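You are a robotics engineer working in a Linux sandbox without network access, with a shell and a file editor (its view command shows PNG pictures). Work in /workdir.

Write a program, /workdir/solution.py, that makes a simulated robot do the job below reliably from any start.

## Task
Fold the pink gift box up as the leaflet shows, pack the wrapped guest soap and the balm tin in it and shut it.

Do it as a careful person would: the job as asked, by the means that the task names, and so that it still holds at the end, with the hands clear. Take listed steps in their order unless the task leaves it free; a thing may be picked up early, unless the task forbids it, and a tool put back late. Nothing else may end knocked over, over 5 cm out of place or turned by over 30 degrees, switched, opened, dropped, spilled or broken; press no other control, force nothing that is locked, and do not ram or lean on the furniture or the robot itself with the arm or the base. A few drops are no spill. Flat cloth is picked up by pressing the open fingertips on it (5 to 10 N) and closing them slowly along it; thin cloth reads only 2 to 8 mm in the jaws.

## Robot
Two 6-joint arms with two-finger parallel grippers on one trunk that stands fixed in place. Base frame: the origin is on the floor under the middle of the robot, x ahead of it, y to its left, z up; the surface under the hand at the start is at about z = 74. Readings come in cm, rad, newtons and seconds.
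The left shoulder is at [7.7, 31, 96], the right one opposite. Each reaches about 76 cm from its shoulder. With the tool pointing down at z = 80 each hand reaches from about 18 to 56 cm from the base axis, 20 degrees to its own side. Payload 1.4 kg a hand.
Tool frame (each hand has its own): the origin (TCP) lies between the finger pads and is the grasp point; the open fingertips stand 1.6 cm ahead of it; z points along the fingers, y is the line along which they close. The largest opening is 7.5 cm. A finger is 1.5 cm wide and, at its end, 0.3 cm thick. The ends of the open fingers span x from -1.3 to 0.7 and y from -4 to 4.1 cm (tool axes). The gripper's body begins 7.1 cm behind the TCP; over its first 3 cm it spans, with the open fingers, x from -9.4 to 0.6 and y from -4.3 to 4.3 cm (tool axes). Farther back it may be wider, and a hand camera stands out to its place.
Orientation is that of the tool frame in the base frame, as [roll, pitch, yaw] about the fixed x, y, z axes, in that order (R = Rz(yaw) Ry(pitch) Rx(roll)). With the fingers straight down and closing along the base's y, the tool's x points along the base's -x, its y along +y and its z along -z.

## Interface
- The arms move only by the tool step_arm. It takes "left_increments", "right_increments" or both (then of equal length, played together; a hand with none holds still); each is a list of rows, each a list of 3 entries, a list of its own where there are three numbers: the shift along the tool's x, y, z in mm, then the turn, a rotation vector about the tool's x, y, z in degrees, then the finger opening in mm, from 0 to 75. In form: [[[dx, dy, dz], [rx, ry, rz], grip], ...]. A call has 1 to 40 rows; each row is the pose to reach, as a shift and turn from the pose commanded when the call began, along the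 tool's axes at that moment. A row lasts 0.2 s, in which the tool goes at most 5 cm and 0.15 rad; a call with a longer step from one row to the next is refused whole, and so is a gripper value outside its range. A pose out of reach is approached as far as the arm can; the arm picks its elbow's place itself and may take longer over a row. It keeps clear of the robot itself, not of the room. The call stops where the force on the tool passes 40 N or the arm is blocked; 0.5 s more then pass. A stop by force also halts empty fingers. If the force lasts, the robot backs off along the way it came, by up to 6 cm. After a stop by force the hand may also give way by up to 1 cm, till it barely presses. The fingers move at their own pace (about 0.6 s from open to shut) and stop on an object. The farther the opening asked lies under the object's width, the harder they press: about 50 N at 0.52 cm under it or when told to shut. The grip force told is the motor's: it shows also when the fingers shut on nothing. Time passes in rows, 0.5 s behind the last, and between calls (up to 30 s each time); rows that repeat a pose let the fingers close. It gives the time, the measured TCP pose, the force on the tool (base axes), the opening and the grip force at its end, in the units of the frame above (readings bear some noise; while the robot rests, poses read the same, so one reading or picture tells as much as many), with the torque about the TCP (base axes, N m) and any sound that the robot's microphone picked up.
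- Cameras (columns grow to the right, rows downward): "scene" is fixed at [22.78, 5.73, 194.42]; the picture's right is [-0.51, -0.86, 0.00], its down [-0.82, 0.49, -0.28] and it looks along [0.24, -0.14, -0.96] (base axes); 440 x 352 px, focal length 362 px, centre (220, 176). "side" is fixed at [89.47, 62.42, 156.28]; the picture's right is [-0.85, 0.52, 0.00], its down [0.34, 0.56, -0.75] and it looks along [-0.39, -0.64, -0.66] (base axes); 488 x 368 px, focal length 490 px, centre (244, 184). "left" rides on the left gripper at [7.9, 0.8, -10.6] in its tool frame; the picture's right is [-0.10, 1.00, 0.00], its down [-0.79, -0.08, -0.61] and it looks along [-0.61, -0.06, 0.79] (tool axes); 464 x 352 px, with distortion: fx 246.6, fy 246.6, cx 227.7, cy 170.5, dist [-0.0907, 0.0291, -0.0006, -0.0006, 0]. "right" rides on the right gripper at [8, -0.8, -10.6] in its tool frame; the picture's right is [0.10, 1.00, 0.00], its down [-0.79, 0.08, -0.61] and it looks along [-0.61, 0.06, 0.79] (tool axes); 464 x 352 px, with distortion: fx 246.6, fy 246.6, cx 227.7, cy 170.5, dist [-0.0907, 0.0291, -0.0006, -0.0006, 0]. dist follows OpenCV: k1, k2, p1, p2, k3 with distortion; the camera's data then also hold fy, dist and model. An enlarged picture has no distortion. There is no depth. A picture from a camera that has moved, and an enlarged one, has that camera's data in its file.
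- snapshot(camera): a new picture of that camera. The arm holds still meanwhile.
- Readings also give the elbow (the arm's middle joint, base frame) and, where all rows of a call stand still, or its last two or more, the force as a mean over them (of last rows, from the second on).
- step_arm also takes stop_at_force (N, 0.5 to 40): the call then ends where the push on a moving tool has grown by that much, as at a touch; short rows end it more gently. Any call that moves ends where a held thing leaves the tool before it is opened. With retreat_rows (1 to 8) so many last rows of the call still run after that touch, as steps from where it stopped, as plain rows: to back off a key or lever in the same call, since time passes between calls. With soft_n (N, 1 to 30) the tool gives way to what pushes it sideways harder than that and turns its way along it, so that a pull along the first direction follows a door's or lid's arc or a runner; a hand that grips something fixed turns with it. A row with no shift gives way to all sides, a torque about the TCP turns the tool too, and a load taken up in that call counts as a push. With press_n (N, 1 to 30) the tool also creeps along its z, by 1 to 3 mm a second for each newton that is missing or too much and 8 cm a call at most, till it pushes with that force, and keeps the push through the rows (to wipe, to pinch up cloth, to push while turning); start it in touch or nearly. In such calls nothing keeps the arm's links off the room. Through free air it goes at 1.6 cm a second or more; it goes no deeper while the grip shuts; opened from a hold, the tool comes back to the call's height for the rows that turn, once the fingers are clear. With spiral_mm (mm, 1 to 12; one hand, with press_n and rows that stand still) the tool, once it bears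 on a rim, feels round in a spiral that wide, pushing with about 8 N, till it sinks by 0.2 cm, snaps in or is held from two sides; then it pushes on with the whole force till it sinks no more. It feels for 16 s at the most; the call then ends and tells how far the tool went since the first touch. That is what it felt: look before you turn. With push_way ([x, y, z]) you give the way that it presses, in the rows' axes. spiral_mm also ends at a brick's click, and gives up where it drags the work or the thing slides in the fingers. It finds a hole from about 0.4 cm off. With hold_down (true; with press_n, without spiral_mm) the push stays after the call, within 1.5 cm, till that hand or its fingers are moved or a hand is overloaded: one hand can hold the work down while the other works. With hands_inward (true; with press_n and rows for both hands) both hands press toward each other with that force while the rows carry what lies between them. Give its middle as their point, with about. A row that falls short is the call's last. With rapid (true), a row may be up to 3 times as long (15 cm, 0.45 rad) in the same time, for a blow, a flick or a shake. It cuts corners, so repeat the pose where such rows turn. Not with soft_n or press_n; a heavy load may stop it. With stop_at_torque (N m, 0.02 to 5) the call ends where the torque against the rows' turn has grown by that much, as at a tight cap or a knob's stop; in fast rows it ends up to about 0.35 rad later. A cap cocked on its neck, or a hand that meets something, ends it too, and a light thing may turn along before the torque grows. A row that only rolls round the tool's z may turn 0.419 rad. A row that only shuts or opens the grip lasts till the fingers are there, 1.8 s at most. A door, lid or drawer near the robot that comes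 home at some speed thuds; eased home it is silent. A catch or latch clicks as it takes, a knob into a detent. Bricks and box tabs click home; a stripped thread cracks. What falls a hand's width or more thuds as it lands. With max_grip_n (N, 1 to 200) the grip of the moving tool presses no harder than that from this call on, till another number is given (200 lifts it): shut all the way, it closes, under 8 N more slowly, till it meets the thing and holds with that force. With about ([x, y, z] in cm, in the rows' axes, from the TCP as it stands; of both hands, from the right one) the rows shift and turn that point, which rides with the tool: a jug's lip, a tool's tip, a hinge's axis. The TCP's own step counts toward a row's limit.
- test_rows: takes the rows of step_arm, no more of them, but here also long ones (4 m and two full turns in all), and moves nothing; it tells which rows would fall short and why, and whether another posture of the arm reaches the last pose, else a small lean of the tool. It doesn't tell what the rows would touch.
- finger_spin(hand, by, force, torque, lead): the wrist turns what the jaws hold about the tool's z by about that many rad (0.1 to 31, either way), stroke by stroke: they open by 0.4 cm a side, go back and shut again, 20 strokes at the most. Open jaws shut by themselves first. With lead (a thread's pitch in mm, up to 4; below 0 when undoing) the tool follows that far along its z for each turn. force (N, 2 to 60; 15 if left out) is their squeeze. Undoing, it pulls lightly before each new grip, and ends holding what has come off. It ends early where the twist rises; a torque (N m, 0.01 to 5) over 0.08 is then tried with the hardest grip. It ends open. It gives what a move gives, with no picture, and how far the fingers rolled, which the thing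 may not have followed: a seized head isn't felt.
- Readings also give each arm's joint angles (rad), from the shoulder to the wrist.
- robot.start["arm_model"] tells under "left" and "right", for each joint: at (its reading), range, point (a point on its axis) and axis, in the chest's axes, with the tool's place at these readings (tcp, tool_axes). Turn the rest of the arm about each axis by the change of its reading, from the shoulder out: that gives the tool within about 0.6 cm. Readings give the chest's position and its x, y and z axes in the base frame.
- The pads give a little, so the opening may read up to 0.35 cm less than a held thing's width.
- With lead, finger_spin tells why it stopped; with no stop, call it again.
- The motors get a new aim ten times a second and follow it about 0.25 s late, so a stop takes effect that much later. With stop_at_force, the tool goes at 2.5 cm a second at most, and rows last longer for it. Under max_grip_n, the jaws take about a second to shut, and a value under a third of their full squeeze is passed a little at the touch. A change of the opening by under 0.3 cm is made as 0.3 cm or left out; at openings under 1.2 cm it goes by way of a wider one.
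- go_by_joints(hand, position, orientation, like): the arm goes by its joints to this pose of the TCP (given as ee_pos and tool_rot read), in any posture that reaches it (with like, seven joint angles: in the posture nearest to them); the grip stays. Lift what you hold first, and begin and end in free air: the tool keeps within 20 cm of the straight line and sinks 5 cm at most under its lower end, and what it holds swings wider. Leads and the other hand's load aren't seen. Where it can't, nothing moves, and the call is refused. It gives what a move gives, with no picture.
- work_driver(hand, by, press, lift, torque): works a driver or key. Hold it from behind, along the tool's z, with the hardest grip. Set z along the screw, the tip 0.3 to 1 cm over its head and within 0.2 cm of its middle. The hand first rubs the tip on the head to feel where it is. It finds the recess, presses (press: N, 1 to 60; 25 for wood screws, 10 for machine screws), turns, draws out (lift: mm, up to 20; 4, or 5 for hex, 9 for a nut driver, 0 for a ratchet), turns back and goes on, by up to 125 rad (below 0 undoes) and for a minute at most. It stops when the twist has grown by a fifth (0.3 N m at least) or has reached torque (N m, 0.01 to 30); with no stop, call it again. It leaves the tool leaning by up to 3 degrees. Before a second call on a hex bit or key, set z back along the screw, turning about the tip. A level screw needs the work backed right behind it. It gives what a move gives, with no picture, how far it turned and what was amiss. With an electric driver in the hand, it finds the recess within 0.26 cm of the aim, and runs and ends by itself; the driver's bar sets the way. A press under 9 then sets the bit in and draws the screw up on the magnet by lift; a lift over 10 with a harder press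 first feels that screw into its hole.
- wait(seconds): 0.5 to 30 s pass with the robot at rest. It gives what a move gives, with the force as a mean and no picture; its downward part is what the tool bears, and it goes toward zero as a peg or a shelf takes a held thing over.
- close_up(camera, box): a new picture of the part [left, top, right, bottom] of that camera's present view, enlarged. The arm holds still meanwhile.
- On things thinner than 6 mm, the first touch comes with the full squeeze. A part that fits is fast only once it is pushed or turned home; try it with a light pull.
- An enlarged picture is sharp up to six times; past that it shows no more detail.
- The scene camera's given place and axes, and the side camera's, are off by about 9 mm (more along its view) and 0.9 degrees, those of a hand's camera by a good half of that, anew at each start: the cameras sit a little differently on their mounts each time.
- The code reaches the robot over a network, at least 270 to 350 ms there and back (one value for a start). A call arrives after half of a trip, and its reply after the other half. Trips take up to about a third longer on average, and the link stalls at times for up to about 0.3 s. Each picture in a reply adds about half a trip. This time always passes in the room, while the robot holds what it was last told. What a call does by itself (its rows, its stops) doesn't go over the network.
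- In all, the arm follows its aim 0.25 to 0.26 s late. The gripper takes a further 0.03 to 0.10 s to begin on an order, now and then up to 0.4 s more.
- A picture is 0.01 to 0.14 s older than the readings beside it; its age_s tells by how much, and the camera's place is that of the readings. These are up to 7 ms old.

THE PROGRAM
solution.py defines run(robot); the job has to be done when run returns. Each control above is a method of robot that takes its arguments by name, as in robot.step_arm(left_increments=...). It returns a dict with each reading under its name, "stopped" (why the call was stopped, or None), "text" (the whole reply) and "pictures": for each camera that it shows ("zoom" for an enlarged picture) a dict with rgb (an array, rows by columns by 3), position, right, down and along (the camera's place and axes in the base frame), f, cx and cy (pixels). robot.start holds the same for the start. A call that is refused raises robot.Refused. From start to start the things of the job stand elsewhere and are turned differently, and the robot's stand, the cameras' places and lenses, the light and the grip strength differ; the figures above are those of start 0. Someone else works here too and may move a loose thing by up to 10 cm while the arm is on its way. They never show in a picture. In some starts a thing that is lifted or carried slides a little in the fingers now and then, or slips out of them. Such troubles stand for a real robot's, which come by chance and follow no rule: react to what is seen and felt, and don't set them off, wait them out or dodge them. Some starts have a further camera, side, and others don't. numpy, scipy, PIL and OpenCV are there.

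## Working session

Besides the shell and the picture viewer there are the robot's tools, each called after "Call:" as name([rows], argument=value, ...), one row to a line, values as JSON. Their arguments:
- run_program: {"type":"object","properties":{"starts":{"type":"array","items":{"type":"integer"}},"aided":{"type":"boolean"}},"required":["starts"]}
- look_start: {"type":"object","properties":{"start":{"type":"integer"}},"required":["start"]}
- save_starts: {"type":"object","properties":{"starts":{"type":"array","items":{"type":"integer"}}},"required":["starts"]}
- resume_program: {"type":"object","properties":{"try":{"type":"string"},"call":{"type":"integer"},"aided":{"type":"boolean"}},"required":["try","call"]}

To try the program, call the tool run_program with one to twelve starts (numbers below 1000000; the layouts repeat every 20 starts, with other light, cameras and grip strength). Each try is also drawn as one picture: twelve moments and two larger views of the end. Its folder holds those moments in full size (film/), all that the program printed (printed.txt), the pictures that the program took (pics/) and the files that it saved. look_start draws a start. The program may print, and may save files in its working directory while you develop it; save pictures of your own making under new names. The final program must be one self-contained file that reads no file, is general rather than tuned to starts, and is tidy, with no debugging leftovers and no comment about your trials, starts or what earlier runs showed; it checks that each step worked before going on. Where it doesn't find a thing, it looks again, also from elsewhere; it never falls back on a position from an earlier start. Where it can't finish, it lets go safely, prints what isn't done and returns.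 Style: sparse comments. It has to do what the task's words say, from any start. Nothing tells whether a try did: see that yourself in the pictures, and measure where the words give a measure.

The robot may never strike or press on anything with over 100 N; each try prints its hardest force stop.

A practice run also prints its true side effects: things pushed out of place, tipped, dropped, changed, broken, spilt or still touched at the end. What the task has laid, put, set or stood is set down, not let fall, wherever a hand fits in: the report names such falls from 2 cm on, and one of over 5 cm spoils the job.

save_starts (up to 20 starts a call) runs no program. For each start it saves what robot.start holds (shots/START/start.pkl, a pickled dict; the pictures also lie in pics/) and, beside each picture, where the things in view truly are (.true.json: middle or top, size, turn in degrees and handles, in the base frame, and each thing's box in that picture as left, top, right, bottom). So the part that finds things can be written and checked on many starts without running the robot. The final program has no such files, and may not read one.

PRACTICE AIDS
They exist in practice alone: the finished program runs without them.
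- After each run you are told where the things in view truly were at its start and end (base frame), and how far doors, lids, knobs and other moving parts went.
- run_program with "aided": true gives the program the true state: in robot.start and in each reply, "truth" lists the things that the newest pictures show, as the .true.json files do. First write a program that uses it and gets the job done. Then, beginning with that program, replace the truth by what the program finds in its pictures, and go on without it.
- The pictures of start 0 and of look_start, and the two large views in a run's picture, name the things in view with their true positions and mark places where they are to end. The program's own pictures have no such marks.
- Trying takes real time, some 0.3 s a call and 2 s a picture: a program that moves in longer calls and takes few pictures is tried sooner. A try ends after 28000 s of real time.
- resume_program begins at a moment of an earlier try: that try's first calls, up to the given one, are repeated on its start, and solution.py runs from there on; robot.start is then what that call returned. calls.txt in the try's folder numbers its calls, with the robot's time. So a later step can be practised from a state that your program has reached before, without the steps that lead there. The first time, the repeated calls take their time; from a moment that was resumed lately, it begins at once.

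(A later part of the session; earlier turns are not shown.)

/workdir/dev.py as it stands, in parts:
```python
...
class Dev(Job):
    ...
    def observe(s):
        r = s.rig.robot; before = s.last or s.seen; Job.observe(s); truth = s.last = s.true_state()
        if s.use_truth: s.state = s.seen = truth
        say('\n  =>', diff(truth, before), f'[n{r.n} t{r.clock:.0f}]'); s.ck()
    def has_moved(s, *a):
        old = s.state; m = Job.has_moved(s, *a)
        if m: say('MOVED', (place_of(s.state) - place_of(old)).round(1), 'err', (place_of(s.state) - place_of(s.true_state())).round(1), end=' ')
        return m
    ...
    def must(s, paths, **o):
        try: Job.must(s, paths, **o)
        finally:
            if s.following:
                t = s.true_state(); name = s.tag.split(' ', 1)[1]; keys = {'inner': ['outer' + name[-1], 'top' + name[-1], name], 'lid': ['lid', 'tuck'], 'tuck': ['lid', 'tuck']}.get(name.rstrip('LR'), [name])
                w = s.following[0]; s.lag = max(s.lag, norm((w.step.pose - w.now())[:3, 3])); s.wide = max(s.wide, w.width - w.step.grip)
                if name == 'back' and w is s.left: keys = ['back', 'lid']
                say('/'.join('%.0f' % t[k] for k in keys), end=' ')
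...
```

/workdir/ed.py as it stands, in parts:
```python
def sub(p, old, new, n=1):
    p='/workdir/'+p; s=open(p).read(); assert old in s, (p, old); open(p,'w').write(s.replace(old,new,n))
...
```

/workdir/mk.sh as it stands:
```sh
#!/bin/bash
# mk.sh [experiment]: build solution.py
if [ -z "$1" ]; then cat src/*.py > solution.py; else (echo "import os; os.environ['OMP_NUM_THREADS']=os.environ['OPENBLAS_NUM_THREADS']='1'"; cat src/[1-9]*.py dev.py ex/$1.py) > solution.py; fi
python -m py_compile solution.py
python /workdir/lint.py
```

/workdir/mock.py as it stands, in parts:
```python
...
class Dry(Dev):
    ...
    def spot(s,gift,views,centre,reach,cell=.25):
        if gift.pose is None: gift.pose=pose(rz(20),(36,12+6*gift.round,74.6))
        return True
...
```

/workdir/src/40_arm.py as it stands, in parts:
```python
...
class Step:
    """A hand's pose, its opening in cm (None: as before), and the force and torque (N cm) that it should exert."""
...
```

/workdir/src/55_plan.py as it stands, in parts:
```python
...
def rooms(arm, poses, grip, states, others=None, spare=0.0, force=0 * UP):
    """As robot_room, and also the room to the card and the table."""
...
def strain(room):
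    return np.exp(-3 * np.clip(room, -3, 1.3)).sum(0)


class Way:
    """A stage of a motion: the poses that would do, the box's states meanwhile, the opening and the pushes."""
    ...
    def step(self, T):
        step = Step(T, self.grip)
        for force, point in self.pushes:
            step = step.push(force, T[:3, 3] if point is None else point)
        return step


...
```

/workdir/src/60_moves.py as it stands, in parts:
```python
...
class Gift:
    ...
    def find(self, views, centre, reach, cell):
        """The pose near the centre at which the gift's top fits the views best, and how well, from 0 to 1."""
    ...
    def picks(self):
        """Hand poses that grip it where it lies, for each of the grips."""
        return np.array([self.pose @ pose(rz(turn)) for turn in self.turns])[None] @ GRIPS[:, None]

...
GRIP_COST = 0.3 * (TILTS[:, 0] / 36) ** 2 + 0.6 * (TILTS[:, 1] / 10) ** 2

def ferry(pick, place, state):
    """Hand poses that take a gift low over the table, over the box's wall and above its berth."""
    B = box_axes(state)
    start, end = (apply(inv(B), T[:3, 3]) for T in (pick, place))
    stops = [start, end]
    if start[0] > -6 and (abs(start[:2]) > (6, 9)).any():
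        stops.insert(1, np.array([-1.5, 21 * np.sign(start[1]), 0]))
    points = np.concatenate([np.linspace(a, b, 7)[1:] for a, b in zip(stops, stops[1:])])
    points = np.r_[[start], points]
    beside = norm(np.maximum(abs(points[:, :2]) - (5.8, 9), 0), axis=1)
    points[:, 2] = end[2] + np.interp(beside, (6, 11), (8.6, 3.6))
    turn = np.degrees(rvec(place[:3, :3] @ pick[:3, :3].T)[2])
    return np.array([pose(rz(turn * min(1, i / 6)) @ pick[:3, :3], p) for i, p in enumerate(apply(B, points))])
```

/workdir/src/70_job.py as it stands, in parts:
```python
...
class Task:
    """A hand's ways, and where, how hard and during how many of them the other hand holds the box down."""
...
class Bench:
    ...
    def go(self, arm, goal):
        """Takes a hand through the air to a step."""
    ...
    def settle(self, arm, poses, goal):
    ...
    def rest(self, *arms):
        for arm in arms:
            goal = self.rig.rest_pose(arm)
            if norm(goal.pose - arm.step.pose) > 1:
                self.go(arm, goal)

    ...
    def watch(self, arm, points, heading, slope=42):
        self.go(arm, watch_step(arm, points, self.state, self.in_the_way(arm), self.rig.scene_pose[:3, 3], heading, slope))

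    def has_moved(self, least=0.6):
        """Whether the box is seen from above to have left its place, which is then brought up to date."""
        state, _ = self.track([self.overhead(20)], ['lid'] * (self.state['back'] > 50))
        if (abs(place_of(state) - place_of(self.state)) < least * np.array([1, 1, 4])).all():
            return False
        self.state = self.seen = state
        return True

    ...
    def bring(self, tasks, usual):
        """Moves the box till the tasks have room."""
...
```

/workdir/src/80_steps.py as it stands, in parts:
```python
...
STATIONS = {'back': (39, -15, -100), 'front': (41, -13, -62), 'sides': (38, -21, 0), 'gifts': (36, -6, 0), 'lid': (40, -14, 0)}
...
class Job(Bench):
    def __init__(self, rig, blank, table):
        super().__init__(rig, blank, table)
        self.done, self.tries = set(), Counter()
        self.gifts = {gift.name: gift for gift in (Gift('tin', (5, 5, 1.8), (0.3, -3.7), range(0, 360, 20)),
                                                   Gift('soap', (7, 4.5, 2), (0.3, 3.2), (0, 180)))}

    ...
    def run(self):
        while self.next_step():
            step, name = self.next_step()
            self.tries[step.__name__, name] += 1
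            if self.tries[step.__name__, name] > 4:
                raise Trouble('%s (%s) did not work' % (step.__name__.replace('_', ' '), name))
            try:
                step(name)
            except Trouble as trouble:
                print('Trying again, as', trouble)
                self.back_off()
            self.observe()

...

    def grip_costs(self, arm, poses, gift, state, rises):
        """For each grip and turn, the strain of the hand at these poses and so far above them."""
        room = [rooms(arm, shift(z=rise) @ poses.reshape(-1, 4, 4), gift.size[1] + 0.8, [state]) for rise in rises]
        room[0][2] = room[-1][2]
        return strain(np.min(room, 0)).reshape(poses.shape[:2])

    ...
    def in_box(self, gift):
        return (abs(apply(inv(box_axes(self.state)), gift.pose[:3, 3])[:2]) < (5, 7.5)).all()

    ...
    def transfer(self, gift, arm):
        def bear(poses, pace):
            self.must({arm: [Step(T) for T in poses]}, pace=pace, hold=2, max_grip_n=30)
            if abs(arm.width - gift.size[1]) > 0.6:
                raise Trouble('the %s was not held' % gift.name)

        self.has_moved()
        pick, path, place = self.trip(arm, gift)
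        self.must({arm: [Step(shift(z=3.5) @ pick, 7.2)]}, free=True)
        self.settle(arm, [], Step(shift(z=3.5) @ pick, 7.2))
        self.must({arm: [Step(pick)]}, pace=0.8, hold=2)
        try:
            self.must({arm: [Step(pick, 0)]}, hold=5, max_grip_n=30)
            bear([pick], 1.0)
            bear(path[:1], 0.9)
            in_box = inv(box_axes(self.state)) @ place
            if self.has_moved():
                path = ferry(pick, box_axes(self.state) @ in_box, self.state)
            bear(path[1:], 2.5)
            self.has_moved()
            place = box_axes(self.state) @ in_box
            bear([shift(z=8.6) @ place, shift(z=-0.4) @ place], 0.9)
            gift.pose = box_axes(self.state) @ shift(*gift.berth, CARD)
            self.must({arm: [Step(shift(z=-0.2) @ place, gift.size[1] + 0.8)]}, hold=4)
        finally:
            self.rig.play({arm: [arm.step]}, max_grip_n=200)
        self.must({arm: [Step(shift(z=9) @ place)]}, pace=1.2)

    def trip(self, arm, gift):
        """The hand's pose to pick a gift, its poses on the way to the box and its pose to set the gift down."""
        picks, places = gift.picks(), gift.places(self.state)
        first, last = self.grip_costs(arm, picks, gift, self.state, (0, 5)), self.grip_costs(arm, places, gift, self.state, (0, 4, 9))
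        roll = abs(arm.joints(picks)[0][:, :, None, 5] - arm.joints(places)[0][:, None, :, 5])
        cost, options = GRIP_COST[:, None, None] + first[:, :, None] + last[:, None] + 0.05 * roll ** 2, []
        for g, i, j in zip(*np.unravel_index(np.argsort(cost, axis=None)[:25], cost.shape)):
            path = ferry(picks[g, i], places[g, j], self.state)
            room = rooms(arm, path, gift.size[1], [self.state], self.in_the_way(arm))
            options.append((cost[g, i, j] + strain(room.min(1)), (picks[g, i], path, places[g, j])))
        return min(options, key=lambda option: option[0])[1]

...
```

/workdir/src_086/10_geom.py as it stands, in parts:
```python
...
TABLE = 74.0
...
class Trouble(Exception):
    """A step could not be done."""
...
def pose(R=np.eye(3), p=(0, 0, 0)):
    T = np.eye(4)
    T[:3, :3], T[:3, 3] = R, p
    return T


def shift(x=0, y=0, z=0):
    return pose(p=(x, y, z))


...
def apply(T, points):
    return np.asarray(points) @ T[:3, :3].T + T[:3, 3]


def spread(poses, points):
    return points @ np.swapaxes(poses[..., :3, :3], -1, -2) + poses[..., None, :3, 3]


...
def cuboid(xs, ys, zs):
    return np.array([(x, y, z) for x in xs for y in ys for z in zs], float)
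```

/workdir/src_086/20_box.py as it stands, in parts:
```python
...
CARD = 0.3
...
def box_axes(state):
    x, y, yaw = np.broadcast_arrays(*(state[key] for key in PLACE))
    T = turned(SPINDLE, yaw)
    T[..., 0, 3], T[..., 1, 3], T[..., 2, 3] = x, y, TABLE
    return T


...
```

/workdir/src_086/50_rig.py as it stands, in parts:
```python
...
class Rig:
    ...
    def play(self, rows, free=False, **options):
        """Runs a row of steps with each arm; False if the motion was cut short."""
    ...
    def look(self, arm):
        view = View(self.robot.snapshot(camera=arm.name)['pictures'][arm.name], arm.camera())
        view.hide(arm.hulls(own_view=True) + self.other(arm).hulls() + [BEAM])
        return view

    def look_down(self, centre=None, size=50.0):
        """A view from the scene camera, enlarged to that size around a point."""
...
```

```bash
cd /workdir && export OMP_NUM_THREADS=1 OPENBLAS_NUM_THREADS=1 && python - <<'EOF'
from ed import *
p='src/80_steps.py'
sub(p,"Gift('tin', (5, 5, 1.8), (0.3, -3.7), range(0, 360, 20))","Gift('tin', (5, 5, 1.8), (-0.3, -3.9), range(0, 360, 20))")
sub(p,"Gift('soap', (7, 4.5, 2), (0.3, 3.2), (0, 180))","Gift('soap', (7, 4.5, 2), (-0.3, 2.9), (0, 180))")
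sub(p,"            if self.tries[step.__name__, name] > 4:","            if self.tries[step.__name__, name] > (9 if name in self.gifts else 5):")
s=open(p).read()
a=s.index("    def grip_costs("); b=s.index("    def trip(")
s=s[:a]+'''    def grip_costs(self, arm, poses, gift, rises):
        """For each grip and turn, the strain of the hand at these poses and so far above them."""
        grip, states, each = gift.size[1] + 1, [self.state, {**self.state, 'lid': self.state['lid'] + 3}], poses.reshape(-1, 4, 4)
        room = [rooms(arm, shift(z=rise) @ each, grip, states) for rise in rises]
        room[0][2] = room[-1][2]
        cost = strain(np.min(room, 0))
        for other in self.gifts.values():
            if other is not gift and other.pose is not None:
                tips = spread(inv(other.pose) @ each, cuboid((0,), (-grip / 2, grip / 2), (0,)))
                cost += np.clip(1.6 - (abs(tips) - other.size / 2)[..., :2].max(-1).min(-1), 0, 1.6) ** 2
        return cost.reshape(poses.shape[:2])

    def spot(self, gift, views, centre, reach, cell=0.25):
        """Updates the poses of the gifts that the views show near the centre; tells whether this gift is among them."""
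        for some in [views] + [[view] for view in views if len(views) > 1]:
            found = {one: one.find(some, np.r_[centre[:2], TABLE + 0.4], reach, cell) for one in self.gifts.values()}
            sure = [one for one, (score, T) in found.items()
                    if score > 0.58 and all(score >= rival or norm((P - T)[:3, 3]) > 3.5 for rival, P in found.values())]
            if gift in sure:
                for one in sure:
                    one.pose = found[one][1]
                return True
        return False

    def search(self, gift):
        """Looks for a gift where it last was, then on the tray, on the way to the box and all round the box."""
        box = box_axes(self.state)[:3, 3]
        places = [gift.pose[:3, 3]] if gift.pose is not None else []
        places += self.table.trays + [(tray + box) / 2 for tray in self.table.trays] + [box + (0, v, 0) for v in (20, 0, -15)]
        for centre in places:
            inside = norm(centre - box) < 8
            self.watch(self.left, centre + cuboid((-9, 9), (-9, 9), (0,)), self.state['yaw'] - 30 if inside else 0, 65)
            if self.spot(gift, [self.rig.look_down(centre, 44), self.rig.look(self.left)], centre, 8 if inside else 18):
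                return
            self.rest(self.right)
        raise Trouble('the %s was not found' % gift.name)

    def stowed(self, gift):
        """Whether a gift lies about in its berth, clear of where the wings and the tuck will come."""
        u, v, _ = apply(inv(box_axes(self.state)) @ gift.pose, gift.outline).T
        astray = abs(v.mean() - gift.berth[1]) > 0.4 + 0.7 * self.tries['pack', gift.name]
        return -4.8 < u.min() and u.max() < 6 and abs(v).max() < 7.2 and not astray

    def pack(self, name):
        """Takes a gift from where it lies and sets it down in the box; then sees that all packed so far lies right."""
        gift = self.gifts[name]
        self.search(gift)
        self.transfer(gift, self.approach(gift))
        packed = [gift] + [other for other in self.gifts.values() if other.name in self.done]
        self.observe()
        for one in packed:
            self.done.discard(one.name)
            self.search(one)
            if self.stowed(one):
                self.done.add(one.name)

    def opening(self, gift):
        return gift.size[1] + 1.3 if in_box(self.state, gift.pose) else 7.2

    def approach(self, gift):
        """Brings the box into reach and a hand over a gift; returns that hand's arm."""
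        costs = {arm: GRIP_COST + self.grip_costs(arm, gift.picks(), gift, (0, 5)).min(1) for arm in self.rig.arms}
        arm = min(costs, key=lambda arm: costs[arm].min() - 0.2 * arm.side)
        good = costs[arm] < costs[arm].min() + 0.6
        if not in_box(self.state, gift.pose):
            self.bring(lambda s: [Task(arm, [Way(gift.places(s)[good].reshape(-1, 4, 4), [s], gift.size[1] + 1)])], STATIONS['gifts'])
        self.rest(self.rig.other(arm))
        for _ in range(4):
            before = gift.pose[:3, 3]
            self.go(arm, Step(shift(z=6) @ self.trip(arm, gift)[0], self.opening(gift)))
            if not self.spot(gift, [self.rig.look(arm)], before, 6, 0.15):
                self.search(gift)
            elif norm(gift.pose[:3, 3] - before) < 1.5:
                return arm
        raise Trouble('the %s did not stay in sight' % gift.name)

    def transfer(self, gift, arm):
        def bear(poses, pace):
            self.must({arm: [Step(T) for T in poses]}, pace=pace, hold=2, max_grip_n=30)
            if abs(arm.width - gift.size[1]) > 0.6:
                raise Trouble('the %s was not held' % gift.name)

        self.has_moved(1.2)
        pick, path, place = self.trip(arm, gift)
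        berth = inv(box_axes(self.state)) @ place
        above = Step(shift(z=3.5) @ pick, self.opening(gift))
        self.must({arm: [above]}, free=True)
        self.settle(arm, [], above)
        self.must({arm: [Step(pick)]}, pace=0.8, hold=2)
        try:
            self.must({arm: [Step(pick, 0)]}, hold=5, max_grip_n=30)
            bear([pick], 1.0)
            bear(path[:1], 0.9)
            if self.has_moved(1.2):
                path = ferry(pick, box_axes(self.state) @ berth, self.state)
            bear(path[1:], 2.5)
            self.has_moved(1.8)
            place = box_axes(self.state) @ berth
            bear([shift(z=(path[-1] - place)[2, 3]) @ place, shift(z=-0.4) @ place], 0.9)
            gift.pose = box_axes(self.state) @ shift(*gift.berth, CARD)
            self.must({arm: [Step(shift(z=-0.2) @ place, gift.size[1] + 0.9)]}, hold=4)
        finally:
            self.rig.play({arm: [arm.step]}, max_grip_n=200)
        self.must({arm: [Step(shift(z=4) @ place)]}, pace=1.2)

'''+s[b:]
s=s.replace("first, last = self.grip_costs(arm, picks, gift, self.state, (0, 5)), self.grip_costs(arm, places, gift, self.state, (0, 4, 9))","first, last = self.grip_costs(arm, picks, gift, (0, 5)), self.grip_costs(arm, places, gift, (0, 4, 9))")
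open(p,'w').write(s)
p='src/60_moves.py'
sub(p,'''def ferry(pick, place, state):''','''def in_box(state, T):
    return (abs(apply(inv(box_axes(state)), T[:3, 3])[:2]) < (5.5, 8.5)).all()


def ferry(pick, place, state):''')
sub(p,"    if start[0] > -6 and (abs(start[:2]) > (6, 9)).any():","    if start[0] > -6 and not in_box(state, pick):")
sub(p,"    points[:, 2] = end[2] + np.interp(beside, (6, 11), (8.6, 3.6))","    points[:, 2] = end[2] + (1.0 if in_box(state, pick) else np.interp(beside, (6, 11), (8.6, 3.6)))")
sub('dev.py',"def has_moved(s, *a):","def has_moved(s, *a):")
EOF
sed -i 's/if gift.pose is None: gift.pose=pose(rz(20),(36,12+6\*gift.round,74.6))/if gift.pose is None: gift.pose=pose(rz(20),(36,12+9*gift.round,74.6))/' mock.py; ./mk.sh full && (python mock.py 086_start12/ck_0157.pkl 2500 | sed 's/[0-9/]* \([0-9][0-9/]* \)\+/../g' | tail -c 1800)
```

```text
Traceback (most recent call last):
  File "/workdir/mock.py", line 26, in <module>
    finish(job); print(open('log.txt').read()[-int(sys.argv[2]) if len(sys.argv)>2 else -1500:])
    ~~~~~~^^^^^
  File "<string>", line 148, in finish
  File "<string>", line 71, in run
  File "<string>", line 105, in raise_wall
  File "<string>", line 259, in bring
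  File "<string>", line 115, in drag
  File "<string>", line 176, in drag
  File "<string>", line 128, in confirm
  File "<string>", line 99, in has_moved
  File "<string>", line 121, in has_moved
TypeError: can't multiply sequence by non-int of type 'numpy.bool'
```

```bash
cd /workdir && export OMP_NUM_THREADS=1 OPENBLAS_NUM_THREADS=1 && python - <<'EOF'
from ed import *
sub('src/70_job.py',"['lid'] * (self.state['back'] > 50))","['lid'] if self.state['back'] > 50 else [])")
sub('src/80_steps.py',"[Step(shift(z=4) @ place)]}, pace=1.2)","[Step(shift(z=9) @ place)]}, pace=1.2)")
EOF
./mk.sh full && (python mock.py 086_start12/ck_0157.pkl 9000 | sed -E 's/([-0-9/]+ ){3,}/.. /g; s/=>.*//' | tr '\n' ' ' | tr -s ' ' | tail -c 2600)
```

```text
DONE None t=466 n=683 cpu=175 {} # raise_wall front drag [ 39. -10. -62.] room [ 1.6 0.8 0.6 -0. ] [1.3 0.7 0.6 0.5] .. lag0.0 # crease_wall front room [1.7 1.8 1.2 1.1] [2.1 1.4 0.9 1.2] .. lag0.0 141 lag0... lag0.0 # fold_ear front earL carry [ 38. -21. 0.] room [2.8 1.3 2. 0.8] [1.3 5.4 2. 1.1] .. lag0.0 # fold_ear back earL room [0.6 2.7 1.9 0.2] [1.3 5.4 2. 1. ] .. lag0.0 # fold_ear front earR room [2.3 1.1 2. 0.8] [0.9 2.8 2. 1.1] .. lag0.0 # fold_ear back earR room [0.8 2.6 2. 0.2] [0.9 2.8 2. 1.1] .. lag0.0 # raise_side outerL room [2.1 3.1 0.9 0.6] [1.4 2. 1.5 0.8] .. lag0.0 # roll_side innerL room [0.8 1.5 2. 0.2] [0.9 3.5 1.1 1.4] .. lag0... lag0.0 # lock_side topL [407]>> click click [408]>> click click [409]>> click click [410]>> click click [411]>> click click [412]>> click click [413]>> click click [414]>> click click [415]>> click click [416]>> click click [417]>> click click [418]>> click click # raise_side outerR room [1.1 2.2 0.8 0.5] [0.7 1.1 0.9 0.8] .. lag0.0 # roll_side innerR room [0.9 1.5 2. 0.1] [1. 2.2 1.4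 2.7] .. lag0.0 # lock_side topR [485]>> click click [486]>> click click [487]>> click click [488]>> click click [489]>> click click [490]>> click click [491]>> click click [492]>> click click [493]>> click click [494]>> click click [495]>> click click [496]>> click click # pack tin carry [36. -6. 0.] # pack soap # fold_wing wingL room [1.7 1.7 2. 1. ] [1.5 2.2 1.5 0.8] .. lag0.0 # fold_wing wingR room [1.3 1.7 2. 0.9] [1. 2.2 1.7 0.6] .. lag0.0 # lower_lid lid room [0.9 1.3 2. 0.8] [1.4 2.5 1.5 1.1] .. lag0.0 # crease_tuck tuck room [2.1 1.2 2. 1.2] [1.3 4.4 1.4 3.2] .. lag0.0 # tuck_in tuck room [2.1 0.7 2. 1.9] [1.1 4.9 1. 3.2] .. lag0.0 
```

Call:
run_program(starts=[2,6,7,12,13,9], aided=true)

```text
start 2: the program ran to its end; ended at 2253 s after 1010 calls; force stops 1, the hardest at 40 N; side effects: none; picture: runs/087_start2/film.png
truly, at the start (base frame, cm): pink gift box middle [27.4, -5.3, 74.1], turned -94.0 degrees; wrapped guest soap middle [41.5, 20.9, 75.4], turned 155.0 degrees; pink gift box inside top [27.8, -5.4, 74.3], turned -94.0 degrees; balm tin middle [33.0, 24.9, 75.3], turned 155.0 degrees; pink gift box front wall middle [18.4, -4.8, 74.1], turned to 0.0 degrees (shut 90.0, open 0.0); pink gift box back wall middle [36.4, -5.9, 74.1], turned to -0.0 degrees (shut 90.0, open 0.0); pink gift box left outer wall middle [28.1, 6.9, 74.1], turned to -0.0 degrees (shut 90.0, open 0.0); pink gift box left front ear middle [19.2, 6.2, 74.1], turned to -0.0 degrees (shut 90.0, open 0.0); pink gift box right outer wall middle [26.6, -17.6, 74.1], turned to -0.0 degrees (shut 90.0, open 0.0); pink gift box left back ear middle [37.0, 5.1, 74.1], turned to 0.0 degrees (shut 90.0, open 0.0); pink gift box right front ear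 middle [17.8, -15.8, 74.1], turned to -0.0 degrees (shut 90.0, open 0.0); pink gift box left wall top middle [28.4, 10.6, 74.1], turned to 0.0 degrees (shut 90.0, open 0.0); pink gift box right back ear middle [35.6, -16.9, 74.1], turned to 0.0 degrees (shut 90.0, open 0.0); pink gift box right wall top middle [26.4, -21.3, 74.1], turned to 0.0 degrees (shut 90.0, open 0.0); bamboo tray middle [37.7, 22.7, 74.6], turned 155.0 degrees; pink gift box lid middle [45.3, -6.5, 74.1], turned to -0.0 degrees (shut 90.0, open 0.0)
truly, at the end (base frame, cm): pink gift box middle [39.1, -15.6, 74.1], turned -90.0 degrees; wrapped guest soap middle [38.8, -12.2, 75.3], turned 90.0 degrees; pink gift box inside top [39.5, -15.6, 74.3], turned -90.0 degrees; balm tin middle [38.8, -19.0, 75.2], turned 176.0 degrees; pink gift box left lid wing middle [44.4, -7.8, 87.0], turned to 85.6 degrees (shut 90.0, open 0.0); pink gift box left wall top middle [39.1, -7.1, 81.0], turned to 81.9 degrees (shut 90.0, open 0.0); pink gift box tuck flap middle [49.7, -15.7, 94.1], turned to -0.6 degrees (shut 90.0, open 0.0); pink gift box right lid wing middle [46.5, -25.9, 86.2], turned to 3.7 degrees (shut 90.0, open 0.0); pink gift box left front ear middle [35.9, -7.1, 77.4], turned to 89.5 degrees (shut 90.0, open 0.0); pink gift box right wall top middle [39.0, -24.1, 81.0], turned to 90.2 degrees (shut 90.0, open 0.0); pink gift box left outer wall middle [39.1, -6.8, 77.6], turned to 89.6 degrees (shut 90.0, open 0.0); pink gift box left inner wall middle [39.1, -7.5, 77.7], turned to 97.5 degrees (shut 90.0, open 0.0); pink gift box lid middle [46.7, -15.7, 86.1], turned to -19.7 degrees (shut 90.0, open 0.0); pink gift box left back ear middle [42.3, -7.1, 77.4], turned to 89.5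 degrees (shut 90.0, open 0.0); pink gift box front wall middle [33.4, -15.6, 77.5], turned to 89.5 degrees (shut 90.0, open 0.0); pink gift box right front ear middle [35.8, -24.1, 77.4], turned to 89.5 degrees (shut 90.0, open 0.0)
truly, parts that move: pink gift box front wall turns from 90 (shut) to 0 (open) degrees: 0 at the start, 0 to 143.3 on the way, 89.5 at the end; pink gift box back wall turns from 90 (shut) to 0 (open) degrees: -0 at the start, -0 to 155.2 on the way, 89.4 at the end; pink gift box left outer wall turns from 90 (shut) to 0 (open) degrees: -0 at the start, -0 to 91.4 on the way, 89.6 at the end; pink gift box left front ear turns from 90 (shut) to 0 (open) degrees: -0 at the start, -14.8 to 160.7 on the way, 89.5 at the end; pink gift box right outer wall turns from 90 (shut) to 0 (open) degrees: -0 at the start, -0 to 90.4 on the way, 89.6 at the end; pink gift box left back ear turns from 90 (shut) to 0 (open) degrees: 0 at the start, -56.4 to 172 on the way, 89.5 at the end; pink gift box right front ear turns from 90 (shut) to 0 (open) degrees: -0 at the start, -14.8 to 171.9 on the way, 89.5 at the end; pink gift box left wall top turns from 90 (shut) to 0 (open) degrees: 0 at the start, 0 to 99.3 on the way, 81.9 at the end
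Trying again, as a move was cut short
FAILED fold wing (wingR) did not work fold_wing wingR t=2252 n=1010 cpu=354 {('raise_wall', 'back'): 3, ('raise_wall', 'front'): 2, ('fold_wing', 'wingL'): 2, ('fold_wing', 'wingR'): 6}

start 6: the program ran to its end; ended at 1822 s after 841 calls; force stops 0; side effects: none; picture: runs/087_start6/film.png
truly, at the start (base frame, cm): pink gift box middle [40.6, -14.0, 74.1], turned -119.0 degrees; wrapped guest soap middle [56.9, 24.0, 75.4], turned -146.0 degrees; pink gift box inside top [40.9, -14.2, 74.3], turned -119.0 degrees; balm tin middle [49.1, 18.8, 75.3], turned -146.0 degrees; pink gift box front wall middle [32.7, -9.5, 74.1], turned to 0.0 degrees (shut 90.0, open 0.0); pink gift box right front ear middle [27.4, -19.2, 74.1], turned to -0.0 degrees (shut 90.0, open 0.0); pink gift box right outer wall middle [34.5, -24.6, 74.1], turned to -0.0 degrees (shut 90.0, open 0.0); pink gift box left front ear middle [38.2, 0.0, 74.1], turned to -0.0 degrees (shut 90.0, open 0.0); pink gift box right wall top middle [32.7, -27.9, 74.1], turned to 0.0 degrees (shut 90.0, open 0.0); pink gift box left outer wall middle [46.6, -3.3, 74.1], turned to -0.0 degrees (shut 90.0, open 0.0); pink gift box right inner wall middle [30.9, -31.1, 74.1], turned to 0.0 degrees (shut 90.0, open 0.0); pink gift box back wall middle [48.5, -18.4, 74.1], turned to -0.0 degrees (shut 90.0, open 0.0); pink gift box right back ear middle [42.9, -27.9, 74.1], turned to 0.0 degrees (shut 90.0, open 0.0); pink gift box left wall top middle [48.4, -0.1, 74.1], turned to 0.0 degrees (shut 90.0, open 0.0); pink gift box left back ear middle [53.7, -8.8, 74.1], turned to 0.0 degrees (shut 90.0, open 0.0); pink gift box left inner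 wall middle [50.2, 3.1, 74.1], turned to 0.0 degrees (shut 90.0, open 0.0)
truly, at the end (base frame, cm): pink gift box middle [37.8, -15.1, 74.1], turned -93.0 degrees; wrapped guest soap middle [37.6, -12.1, 75.3], turned 178.0 degrees; pink gift box inside top [38.2, -15.1, 74.3], turned -93.0 degrees; balm tin middle [37.2, -19.0, 75.2], turned 152.0 degrees; pink gift box right wall top middle [37.4, -23.6, 81.0], turned to 90.2 degrees (shut 90.0, open 0.0); pink gift box right outer wall middle [37.4, -23.9, 77.6], turned to 89.6 degrees (shut 90.0, open 0.0); pink gift box right front ear middle [34.2, -23.4, 77.4], turned to 89.5 degrees (shut 90.0, open 0.0); pink gift box right inner wall middle [37.4, -23.2, 77.6], turned to 89.2 degrees (shut 90.0, open 0.0); pink gift box right lid wing middle [37.6, -22.8, 78.2], turned to 89.9 degrees (shut 90.0, open 0.0); pink gift box right back ear middle [40.5, -23.7, 77.4], turned to 89.5 degrees (shut 90.0, open 0.0); pink gift box lid middle [37.9, -15.1, 80.7], turned to 91.5 degrees (shut 90.0, open 0.0); pink gift box front wall middle [32.1, -14.8, 77.5], turned to 89.3 degrees (shut 90.0, open 0.0); pink gift box tuck flap middle [32.5, -14.8, 77.4], turned to 88.2 degrees (shut 90.0, open 0.0); pink gift box back wall middle [43.4, -15.3, 77.6], turned to 90.9 degrees (shut 90.0, open 0.0); bamboo tray middle [53.4, 21.7, 74.6], turned -146.0 degrees; pink gift box left wall top middle [38.3, -6.5, 80.9], turned to 92.8 degrees (shut 90.0, open 0.0)
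truly, parts that move: pink gift box front wall turns from 90 (shut) to 0 (open) degrees: 0 at the start, 0 to 145.8 on the way, 89.3 at the end; pink gift box right front ear turns from 90 (shut) to 0 (open) degrees: -0 at the start, -21.3 to 172 on the way, 89.5 at the end; pink gift box right outer wall turns from 90 (shut) to 0 (open) degrees: -0 at the start, -0 to 90.4 on the way, 89.6 at the end; pink gift box left front ear turns from 90 (shut) to 0 (open) degrees: -0 at the start, -21.3 to 161.5 on the way, 89.5 at the end; pink gift box right wall top turns from 90 (shut) to 0 (open) degrees: 0 at the start, 0 to 99.6 on the way, 90.2 at the end; pink gift box left outer wall turns from 90 (shut) to 0 (open) degrees: -0 at the start, -0 to 90.6 on the way, 89.6 at the end; pink gift box right inner wall turns from 90 (shut) to 0 (open) degrees: 0 at the start, -0.1 to 102.5 on the way, 89.2 at the end; pink gift box back wall turns from 90 (shut) to 0 (open) degrees: -0 at the start, -0 to 150.7 on the way, 90.9 at the end
DONE None t=1822 n=841 cpu=239 {}

start 7: the program ran to its end; ended at 1853 s after 832 calls; force stops 0; side effects: none; picture: runs/087_start7/film.png
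truly, at the start (base frame, cm): pink gift box middle [27.1, -6.9, 74.1], turned -91.0 degrees; wrapped guest soap middle [42.9, 31.3, 75.4], turned -154.0 degrees; pink gift box inside top [27.5, -6.9, 74.3], turned -91.0 degrees; balm tin middle [34.5, 27.2, 75.3], turned -154.0 degrees; bamboo tray middle [39.1, 29.5, 74.6], turned -154.0 degrees; pink gift box left inner wall middle [27.5, 12.7, 74.1], turned to 0.0 degrees (shut 90.0, open 0.0); pink gift box front wall middle [18.1, -6.7, 74.1], turned to 0.0 degrees (shut 90.0, open 0.0); pink gift box back wall middle [36.2, -7.1, 74.1], turned to -0.0 degrees (shut 90.0, open 0.0); pink gift box left wall top middle [27.5, 9.1, 74.1], turned to 0.0 degrees (shut 90.0, open 0.0); pink gift box left outer wall middle [27.4, 5.3, 74.1], turned to -0.0 degrees (shut 90.0, open 0.0); pink gift box right outer wall middle [26.8, -19.2, 74.1], turned to -0.0 degrees (shut 90.0, open 0.0); pink gift box left front ear middle [18.4, 4.3, 74.1], turned to -0.0 degrees (shut 90.0, open 0.0); pink gift box right front ear middle [17.9, -17.7, 74.1], turned to -0.0 degrees (shut 90.0, open 0.0); pink gift box left back ear middle [36.3, 3.9, 74.1], turned to 0.0 degrees (shut 90.0, open 0.0); pink gift box right back ear middle [35.8, -18.1, 74.1], turned to 0.0 degrees (shut 90.0, open 0.0); pink gift box right wall top middle [26.7, -22.9, 74.1], turned to 0.0 degrees (shut 90.0, open 0.0)
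truly, at the end (base frame, cm): pink gift box middle [37.1, -12.5, 74.1], turned -92.0 degrees; wrapped guest soap middle [36.5, -9.6, 75.3], turned -179.0 degrees; pink gift box inside top [37.5, -12.6, 74.3], turned -92.0 degrees; balm tin middle [36.8, -16.5, 75.2], turned -135.0 degrees; bamboo tray middle [39.1, 29.5, 74.6], turned -154.0 degrees; pink gift box right wall top middle [36.8, -21.1, 81.0], turned to 90.0 degrees (shut 90.0, open 0.0); pink gift box right outer wall middle [36.8, -21.4, 77.6], turned to 89.6 degrees (shut 90.0, open 0.0); pink gift box right front ear middle [33.7, -21.0, 77.4], turned to 89.5 degrees (shut 90.0, open 0.0); pink gift box right inner wall middle [36.9, -20.7, 77.6], turned to 89.3 degrees (shut 90.0, open 0.0); pink gift box right lid wing middle [37.0, -20.2, 78.2], turned to 91.3 degrees (shut 90.0, open 0.0); pink gift box right back ear middle [39.9, -21.1, 77.4], turned to 89.5 degrees (shut 90.0, open 0.0); pink gift box lid middle [37.1, -12.5, 80.7], turned to 91.5 degrees (shut 90.0, open 0.0); pink gift box front wall middle [31.4, -12.4, 77.5], turned to 89.3 degrees (shut 90.0, open 0.0); pink gift box tuck flap middle [31.7, -12.4, 77.4], turned to 88.2 degrees (shut 90.0, open 0.0); pink gift box back wall middle [42.7, -12.7, 77.6], turned to 90.9 degrees (shut 90.0, open 0.0)
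truly, parts that move: pink gift box left inner wall turns from 90 (shut) to 0 (open) degrees: 0 at the start, 0 to 106.2 on the way, 93.2 at the end; pink gift box front wall turns from 90 (shut) to 0 (open) degrees: 0 at the start, 0 to 144.3 on the way, 89.3 at the end; pink gift box back wall turns from 90 (shut) to 0 (open) degrees: -0 at the start, -0 to 154.2 on the way, 90.9 at the end; pink gift box left wall top turns from 90 (shut) to 0 (open) degrees: 0 at the start, -0.1 to 99.2 on the way, 86.4 at the end; pink gift box left outer wall turns from 90 (shut) to 0 (open) degrees: -0 at the start, -0 to 95.8 on the way, 89.6 at the end; pink gift box right outer wall turns from 90 (shut) to 0 (open) degrees: -0 at the start, -0 to 90.4 on the way, 89.6 at the end; pink gift box left front ear turns from 90 (shut) to 0 (open) degrees: -0 at the start, -17.4 to 163.9 on the way, 89.5 at the end; pink gift box right front ear turns from 90 (shut) to 0 (open) degrees: -0 at the start, -17.4 to 171.9 on the way, 89.5 at the end
DONE None t=1852 n=832 cpu=233 {}

start 12: the program ran to its end; ended at 2064 s after 935 calls; force stops 0; side effects: none; picture: runs/087_start12/film.png
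truly, at the start (base frame, cm): pink gift box middle [24.0, -5.3, 74.1], turned -121.0 degrees; wrapped guest soap middle [25.5, 30.8, 75.4], turned 6.0 degrees; pink gift box inside top [24.4, -5.5, 74.3], turned -121.0 degrees; balm tin middle [34.9, 31.8, 75.3], turned 6.0 degrees; pink gift box left outer wall middle [30.3, 5.2, 74.1], turned to -0.0 degrees (shut 90.0, open 0.0); pink gift box back wall middle [31.8, -10.0, 74.1], turned to -0.0 degrees (shut 90.0, open 0.0); pink gift box left back ear middle [37.3, -0.5, 74.1], turned to 0.0 degrees (shut 90.0, open 0.0); pink gift box front wall middle [16.3, -0.6, 74.1], turned to 0.0 degrees (shut 90.0, open 0.0); pink gift box left wall top middle [32.3, 8.4, 74.1], turned to 0.0 degrees (shut 90.0, open 0.0); pink gift box left front ear middle [22.1, 8.7, 74.1], turned to -0.0 degrees (shut 90.0, open 0.0); pink gift box left inner wall middle [34.2, 11.6, 74.1], turned to 0.0 degrees (shut 90.0, open 0.0); pink gift box right outer wall middle [17.7, -15.8, 74.1], turned to -0.0 degrees (shut 90.0, open 0.0); bamboo tray middle [29.7, 31.3, 74.6], turned 6.0 degrees; pink gift box right back ear middle [26.0, -19.3, 74.1], turned to 0.0 degrees (shut 90.0, open 0.0); pink gift box lid middle [39.4, -14.5, 74.1], turned to -0.0 degrees (shut 90.0, open 0.0); pink gift box left lid wing middle [44.6, -5.8, 74.1], turned to 0.0 degrees (shut 90.0, open 0.0)
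truly, at the end (base frame, cm): pink gift box middle [36.0, -0.4, 74.1], turned -54.0 degrees; wrapped guest soap middle [34.3, 1.4, 75.3], turned -52.0 degrees; pink gift box inside top [36.3, -0.1, 74.3], turned -54.0 degrees; balm tin middle [38.5, -4.3, 75.2], turned -39.0 degrees; bamboo tray middle [29.7, 31.3, 74.6], turned 6.0 degrees; pink gift box left back ear middle [33.4, 8.3, 77.4], turned to 89.5 degrees (shut 90.0, open 0.0); pink gift box left wall top middle [30.9, 6.5, 81.0], turned to 79.4 degrees (shut 90.0, open 0.0); pink gift box right wall top middle [41.0, -7.2, 81.0], turned to 89.8 degrees (shut 90.0, open 0.0); pink gift box left outer wall middle [30.7, 6.8, 77.6], turned to 89.7 degrees (shut 90.0, open 0.0)
truly, parts that move: pink gift box left outer wall turns from 90 (shut) to 0 (open) degrees: -0 at the start, -0 to 96.3 on the way, 89.7 at the end; pink gift box back wall turns from 90 (shut) to 0 (open) degrees: -0 at the start, -0 to 154.4 on the way, 91 at the end; pink gift box left back ear turns from 90 (shut) to 0 (open) degrees: 0 at the start, -54.1 to 172 on the way, 89.5 at the end; pink gift box front wall turns from 90 (shut) to 0 (open) degrees: 0 at the start, 0 to 145 on the way, 89.4 at the end; pink gift box left wall top turns from 90 (shut) to 0 (open) degrees: 0 at the start, -0.2 to 99.2 on the way, 79.4 at the end; pink gift box left front ear turns from 90 (shut) to 0 (open) degrees: -0 at the start, -19.8 to 168.7 on the way, 89.5 at the end; pink gift box left inner wall turns from 90 (shut) to 0 (open) degrees: 0 at the start, 0 to 104.7 on the way, 99.9 at the end; pink gift box right outer wall turns from 90 (shut) to 0 (open) degrees: -0 at the start, -0 to 90.4 on the way, 89.6 at the end
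DONE None t=2064 n=935 cpu=292 {('fold_ear', 'front earL'): 2, ('fold_ear', 'back earL'): 2}

start 13: the program ran to its end; ended at 3016 s after 1237 calls; force stops 0; side effects: none; picture: runs/087_start13/film.png
truly, at the start (base frame, cm): pink gift box middle [33.6, -28.9, 74.1], turned -63.0 degrees; wrapped guest soap middle [36.8, 8.2, 75.4], turned -23.0 degrees; pink gift box inside top [34.0, -28.7, 74.3], turned -63.0 degrees; balm tin middle [45.5, 4.5, 75.3], turned -23.0 degrees; pink gift box front wall middle [25.6, -32.9, 74.1], turned to 0.0 degrees (shut 90.0, open 0.0); pink gift box left front ear middle [20.7, -23.0, 74.1], turned to -0.0 degrees (shut 90.0, open 0.0); pink gift box left outer wall middle [28.1, -17.9, 74.1], turned to -0.0 degrees (shut 90.0, open 0.0); pink gift box left wall top middle [26.5, -14.6, 74.1], turned to -0.0 degrees (shut 90.0, open 0.0); pink gift box back wall middle [41.7, -24.8, 74.1], turned to -0.0 degrees (shut 90.0, open 0.0); pink gift box right front ear middle [30.6, -42.7, 74.1], turned to -0.0 degrees (shut 90.0, open 0.0); pink gift box left back ear middle [36.7, -15.0, 74.1], turned to 0.0 degrees (shut 90.0, open 0.0); pink gift box right outer wall middle [39.1, -39.8, 74.1], turned to -0.0 degrees (shut 90.0, open 0.0); pink gift box left inner wall middle [24.8, -11.3, 74.1], turned to 0.0 degrees (shut 90.0, open 0.0); pink gift box right back ear middle [46.5, -34.7, 74.1], turned to 0.0 degrees (shut 90.0, open 0.0); pink gift box right wall top middle [40.8, -43.2, 74.1], turned to 0.0 degrees (shut 90.0, open 0.0); pink gift box lid middle [49.7, -20.8, 74.1], turned to -0.0 degrees (shut 90.0, open 0.0)
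truly, at the end (base frame, cm): pink gift box middle [40.8, -13.7, 74.1], turned -89.0 degrees; wrapped guest soap middle [40.8, -10.7, 75.3], turned 2.0 degrees; pink gift box inside top [41.2, -13.7, 74.3], turned -89.0 degrees; balm tin middle [40.8, -17.9, 75.2], turned -23.0 degrees; pink gift box left lid wing middle [44.0, -5.9, 86.5], turned to 87.2 degrees (shut 90.0, open 0.0); pink gift box right lid wing middle [44.2, -21.4, 86.5], turned to 90.3 degrees (shut 90.0, open 0.0); pink gift box tuck flap middle [44.3, -13.7, 93.7], turned to 55.9 degrees (shut 90.0, open 0.0); pink gift box right wall top middle [40.9, -22.3, 81.0], turned to 89.2 degrees (shut 90.0, open 0.0); pink gift box left wall top middle [40.6, -5.2, 81.0], turned to 85.6 degrees (shut 90.0, open 0.0); pink gift box right front ear middle [37.8, -22.3, 77.4], turned to 89.5 degrees (shut 90.0, open 0.0); pink gift box right outer wall middle [40.9, -22.6, 77.6], turned to 89.6 degrees (shut 90.0, open 0.0); pink gift box right inner wall middle [40.9, -21.9, 77.6], turned to 90.2 degrees (shut 90.0, open 0.0); pink gift box left outer wall middle [40.6, -4.9, 77.6], turned to 89.6 degrees (shut 90.0, open 0.0); pink gift box left front ear middle [37.5, -5.3, 77.4], turned to 89.5 degrees (shut 90.0, open 0.0); pink gift box left inner wall middle [40.6, -5.6, 77.7], turned to 93.7 degrees (shut 90.0, open 0.0); pink gift box lid middle [46.6, -13.6, 86.4], turned to -1.1 degrees (shut 90.0, open 0.0)
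truly, parts that move: pink gift box front wall turns from 90 (shut) to 0 (open) degrees: 0 at the start, 0 to 143.7 on the way, 90 at the end; pink gift box left front ear turns from 90 (shut) to 0 (open) degrees: -0 at the start, -14.6 to 172 on the way, 89.5 at the end; pink gift box left outer wall turns from 90 (shut) to 0 (open) degrees: -0 at the start, -0.7 to 90.9 on the way, 89.6 at the end; pink gift box left wall top turns from 90 (shut) to 0 (open) degrees: -0 at the start, -0.1 to 99.7 on the way, 85.6 at the end; pink gift box back wall turns from 90 (shut) to 0 (open) degrees: -0 at the start, -0 to 150.8 on the way, 89.6 at the end; pink gift box right front ear turns from 90 (shut) to 0 (open) degrees: -0 at the start, -14.6 to 168.2 on the way, 89.5 at the end; pink gift box left back ear turns from 90 (shut) to 0 (open) degrees: 0 at the start, -40.5 to 172 on the way, 89.5 at the end; pink gift box right outer wall turns from 90 (shut) to 0 (open) degrees: -0 at the start, -0 to 90.4 on the way, 89.6 at the end
solution.py:463: RuntimeWarning: invalid value encountered in cast
  col, row = np.moveaxis(np.int32(self.grid.pixels(points) + 0.5), -1, 0)
Trying again, as the tin was not held
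Trying again, as the box has moved
FAILED lower lid (lid) did not work lower_lid lid t=3014 n=1237 cpu=603 {('fold_ear', 'front earL'): 2, ('roll_side', 'innerL'): 2, ('lock_side', 'topL'): 3, ('pinch_side', 'innerL'): 2, ('pack', 'tin'): 2, ('lower_lid', 'lid'): 6}

start 9: the program ran to its end; ended at 2074 s after 893 calls; force stops 1, the hardest at 40 N; side effects: none; picture: runs/087_start9/film.png
truly, at the start (base frame, cm): pink gift box middle [28.6, -15.4, 74.1], turned -91.0 degrees; wrapped guest soap middle [29.9, 18.9, 75.4], turned 57.0 degrees; pink gift box inside top [29.0, -15.4, 74.3], turned -91.0 degrees; balm tin middle [35.0, 26.7, 75.3], turned 57.0 degrees; pink gift box left inner wall middle [29.1, 4.3, 74.1], turned to 0.0 degrees (shut 90.0, open 0.0); bamboo tray middle [32.2, 22.4, 74.6], turned 57.0 degrees; pink gift box left wall top middle [29.0, 0.6, 74.1], turned to 0.0 degrees (shut 90.0, open 0.0); pink gift box left outer wall middle [28.9, -3.1, 74.1], turned to -0.0 degrees (shut 90.0, open 0.0); pink gift box left back ear middle [37.8, -4.6, 74.1], turned to 0.0 degrees (shut 90.0, open 0.0); pink gift box right inner wall middle [28.1, -35.0, 74.1], turned to 0.0 degrees (shut 90.0, open 0.0); pink gift box left front ear middle [19.9, -4.2, 74.1], turned to -0.0 degrees (shut 90.0, open 0.0); pink gift box right wall top middle [28.2, -31.4, 74.1], turned to 0.0 degrees (shut 90.0, open 0.0); pink gift box left lid wing middle [46.8, -5.6, 74.1], turned to 0.0 degrees (shut 90.0, open 0.0); pink gift box right outer wall middle [28.3, -27.6, 74.1], turned to -0.0 degrees (shut 90.0, open 0.0); pink gift box right front ear middle [19.4, -26.2, 74.1], turned to -0.0 degrees (shut 90.0, open 0.0);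 pink gift box right back ear middle [37.2, -26.6, 74.1], turned to 0.0 degrees (shut 90.0, open 0.0)
truly, at the end (base frame, cm): pink gift box middle [37.8, -17.1, 74.1], turned -98.0 degrees; wrapped guest soap middle [37.8, -14.0, 75.3], turned -6.0 degrees; pink gift box inside top [38.2, -17.2, 74.3], turned -98.0 degrees; balm tin middle [37.2, -20.9, 75.2], turned -10.0 degrees; pink gift box right lid wing middle [44.3, -28.4, 85.9], turned to -1.1 degrees (shut 90.0, open 0.0); pink gift box right wall top middle [36.5, -25.5, 81.0], turned to 89.5 degrees (shut 90.0, open 0.0); pink gift box left lid wing middle [46.0, -8.4, 86.5], turned to 34.2 degrees (shut 90.0, open 0.0); pink gift box tuck flap middle [49.4, -18.9, 93.6], turned to -0.4 degrees (shut 90.0, open 0.0); pink gift box right front ear middle [33.4, -25.1, 77.4], turned to 89.5 degrees (shut 90.0, open 0.0); pink gift box left wall top middle [39.0, -8.7, 81.0], turned to 81.6 degrees (shut 90.0, open 0.0); pink gift box right outer wall middle [36.5, -25.9, 77.6], turned to 89.6 degrees (shut 90.0, open 0.0); pink gift box right inner wall middle [36.6, -25.2, 77.6], turned to 89.9 degrees (shut 90.0, open 0.0); pink gift box right back ear middle [39.7, -26.0, 77.4], turned to 89.5 degrees (shut 90.0, open 0.0); pink gift box lid middle [45.8, -18.3, 85.9], turned to -24.7 degrees (shut 90.0, open 0.0); pink gift box left front ear middle [35.9, -8.2, 77.4], turned to 89.5 degrees (shut 90.0, open 0.0); pink gift box left inner wall middle [39.0, -9.1, 77.7], turned to 97.8 degrees (shut 90.0, open 0.0)
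truly, parts that move: pink gift box left inner wall turns from 90 (shut) to 0 (open) degrees: 0 at the start, -0.1 to 107.8 on the way, 97.8 at the end; pink gift box left wall top turns from 90 (shut) to 0 (open) degrees: 0 at the start, 0 to 99.2 on the way, 81.6 at the end; pink gift box left outer wall turns from 90 (shut) to 0 (open) degrees: -0 at the start, -0 to 90.8 on the way, 89.6 at the end; pink gift box left back ear turns from 90 (shut) to 0 (open) degrees: 0 at the start, -52.4 to 172 on the way, 89.5 at the end; pink gift box right inner wall turns from 90 (shut) to 0 (open) degrees: 0 at the start, -0.1 to 112.6 on the way, 89.9 at the end; pink gift box left front ear turns from 90 (shut) to 0 (open) degrees: -0 at the start, -17.4 to 165.9 on the way, 89.5 at the end; pink gift box right wall top turns from 90 (shut) to 0 (open) degrees: 0 at the start, -0.1 to 99.6 on the way, 89.5 at the end; pink gift box left lid wing turns from 90 (shut) to 0 (open) degrees: 0 at the start, 0 to 93.6 on the way, 34.2 at the end
Trying again, as the box has moved
FAILED fold wing (wingL) did not work fold_wing wingL t=2073 n=893 cpu=310 {('raise_wall', 'front'): 2, ('fold_wing', 'wingL'): 6}
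```

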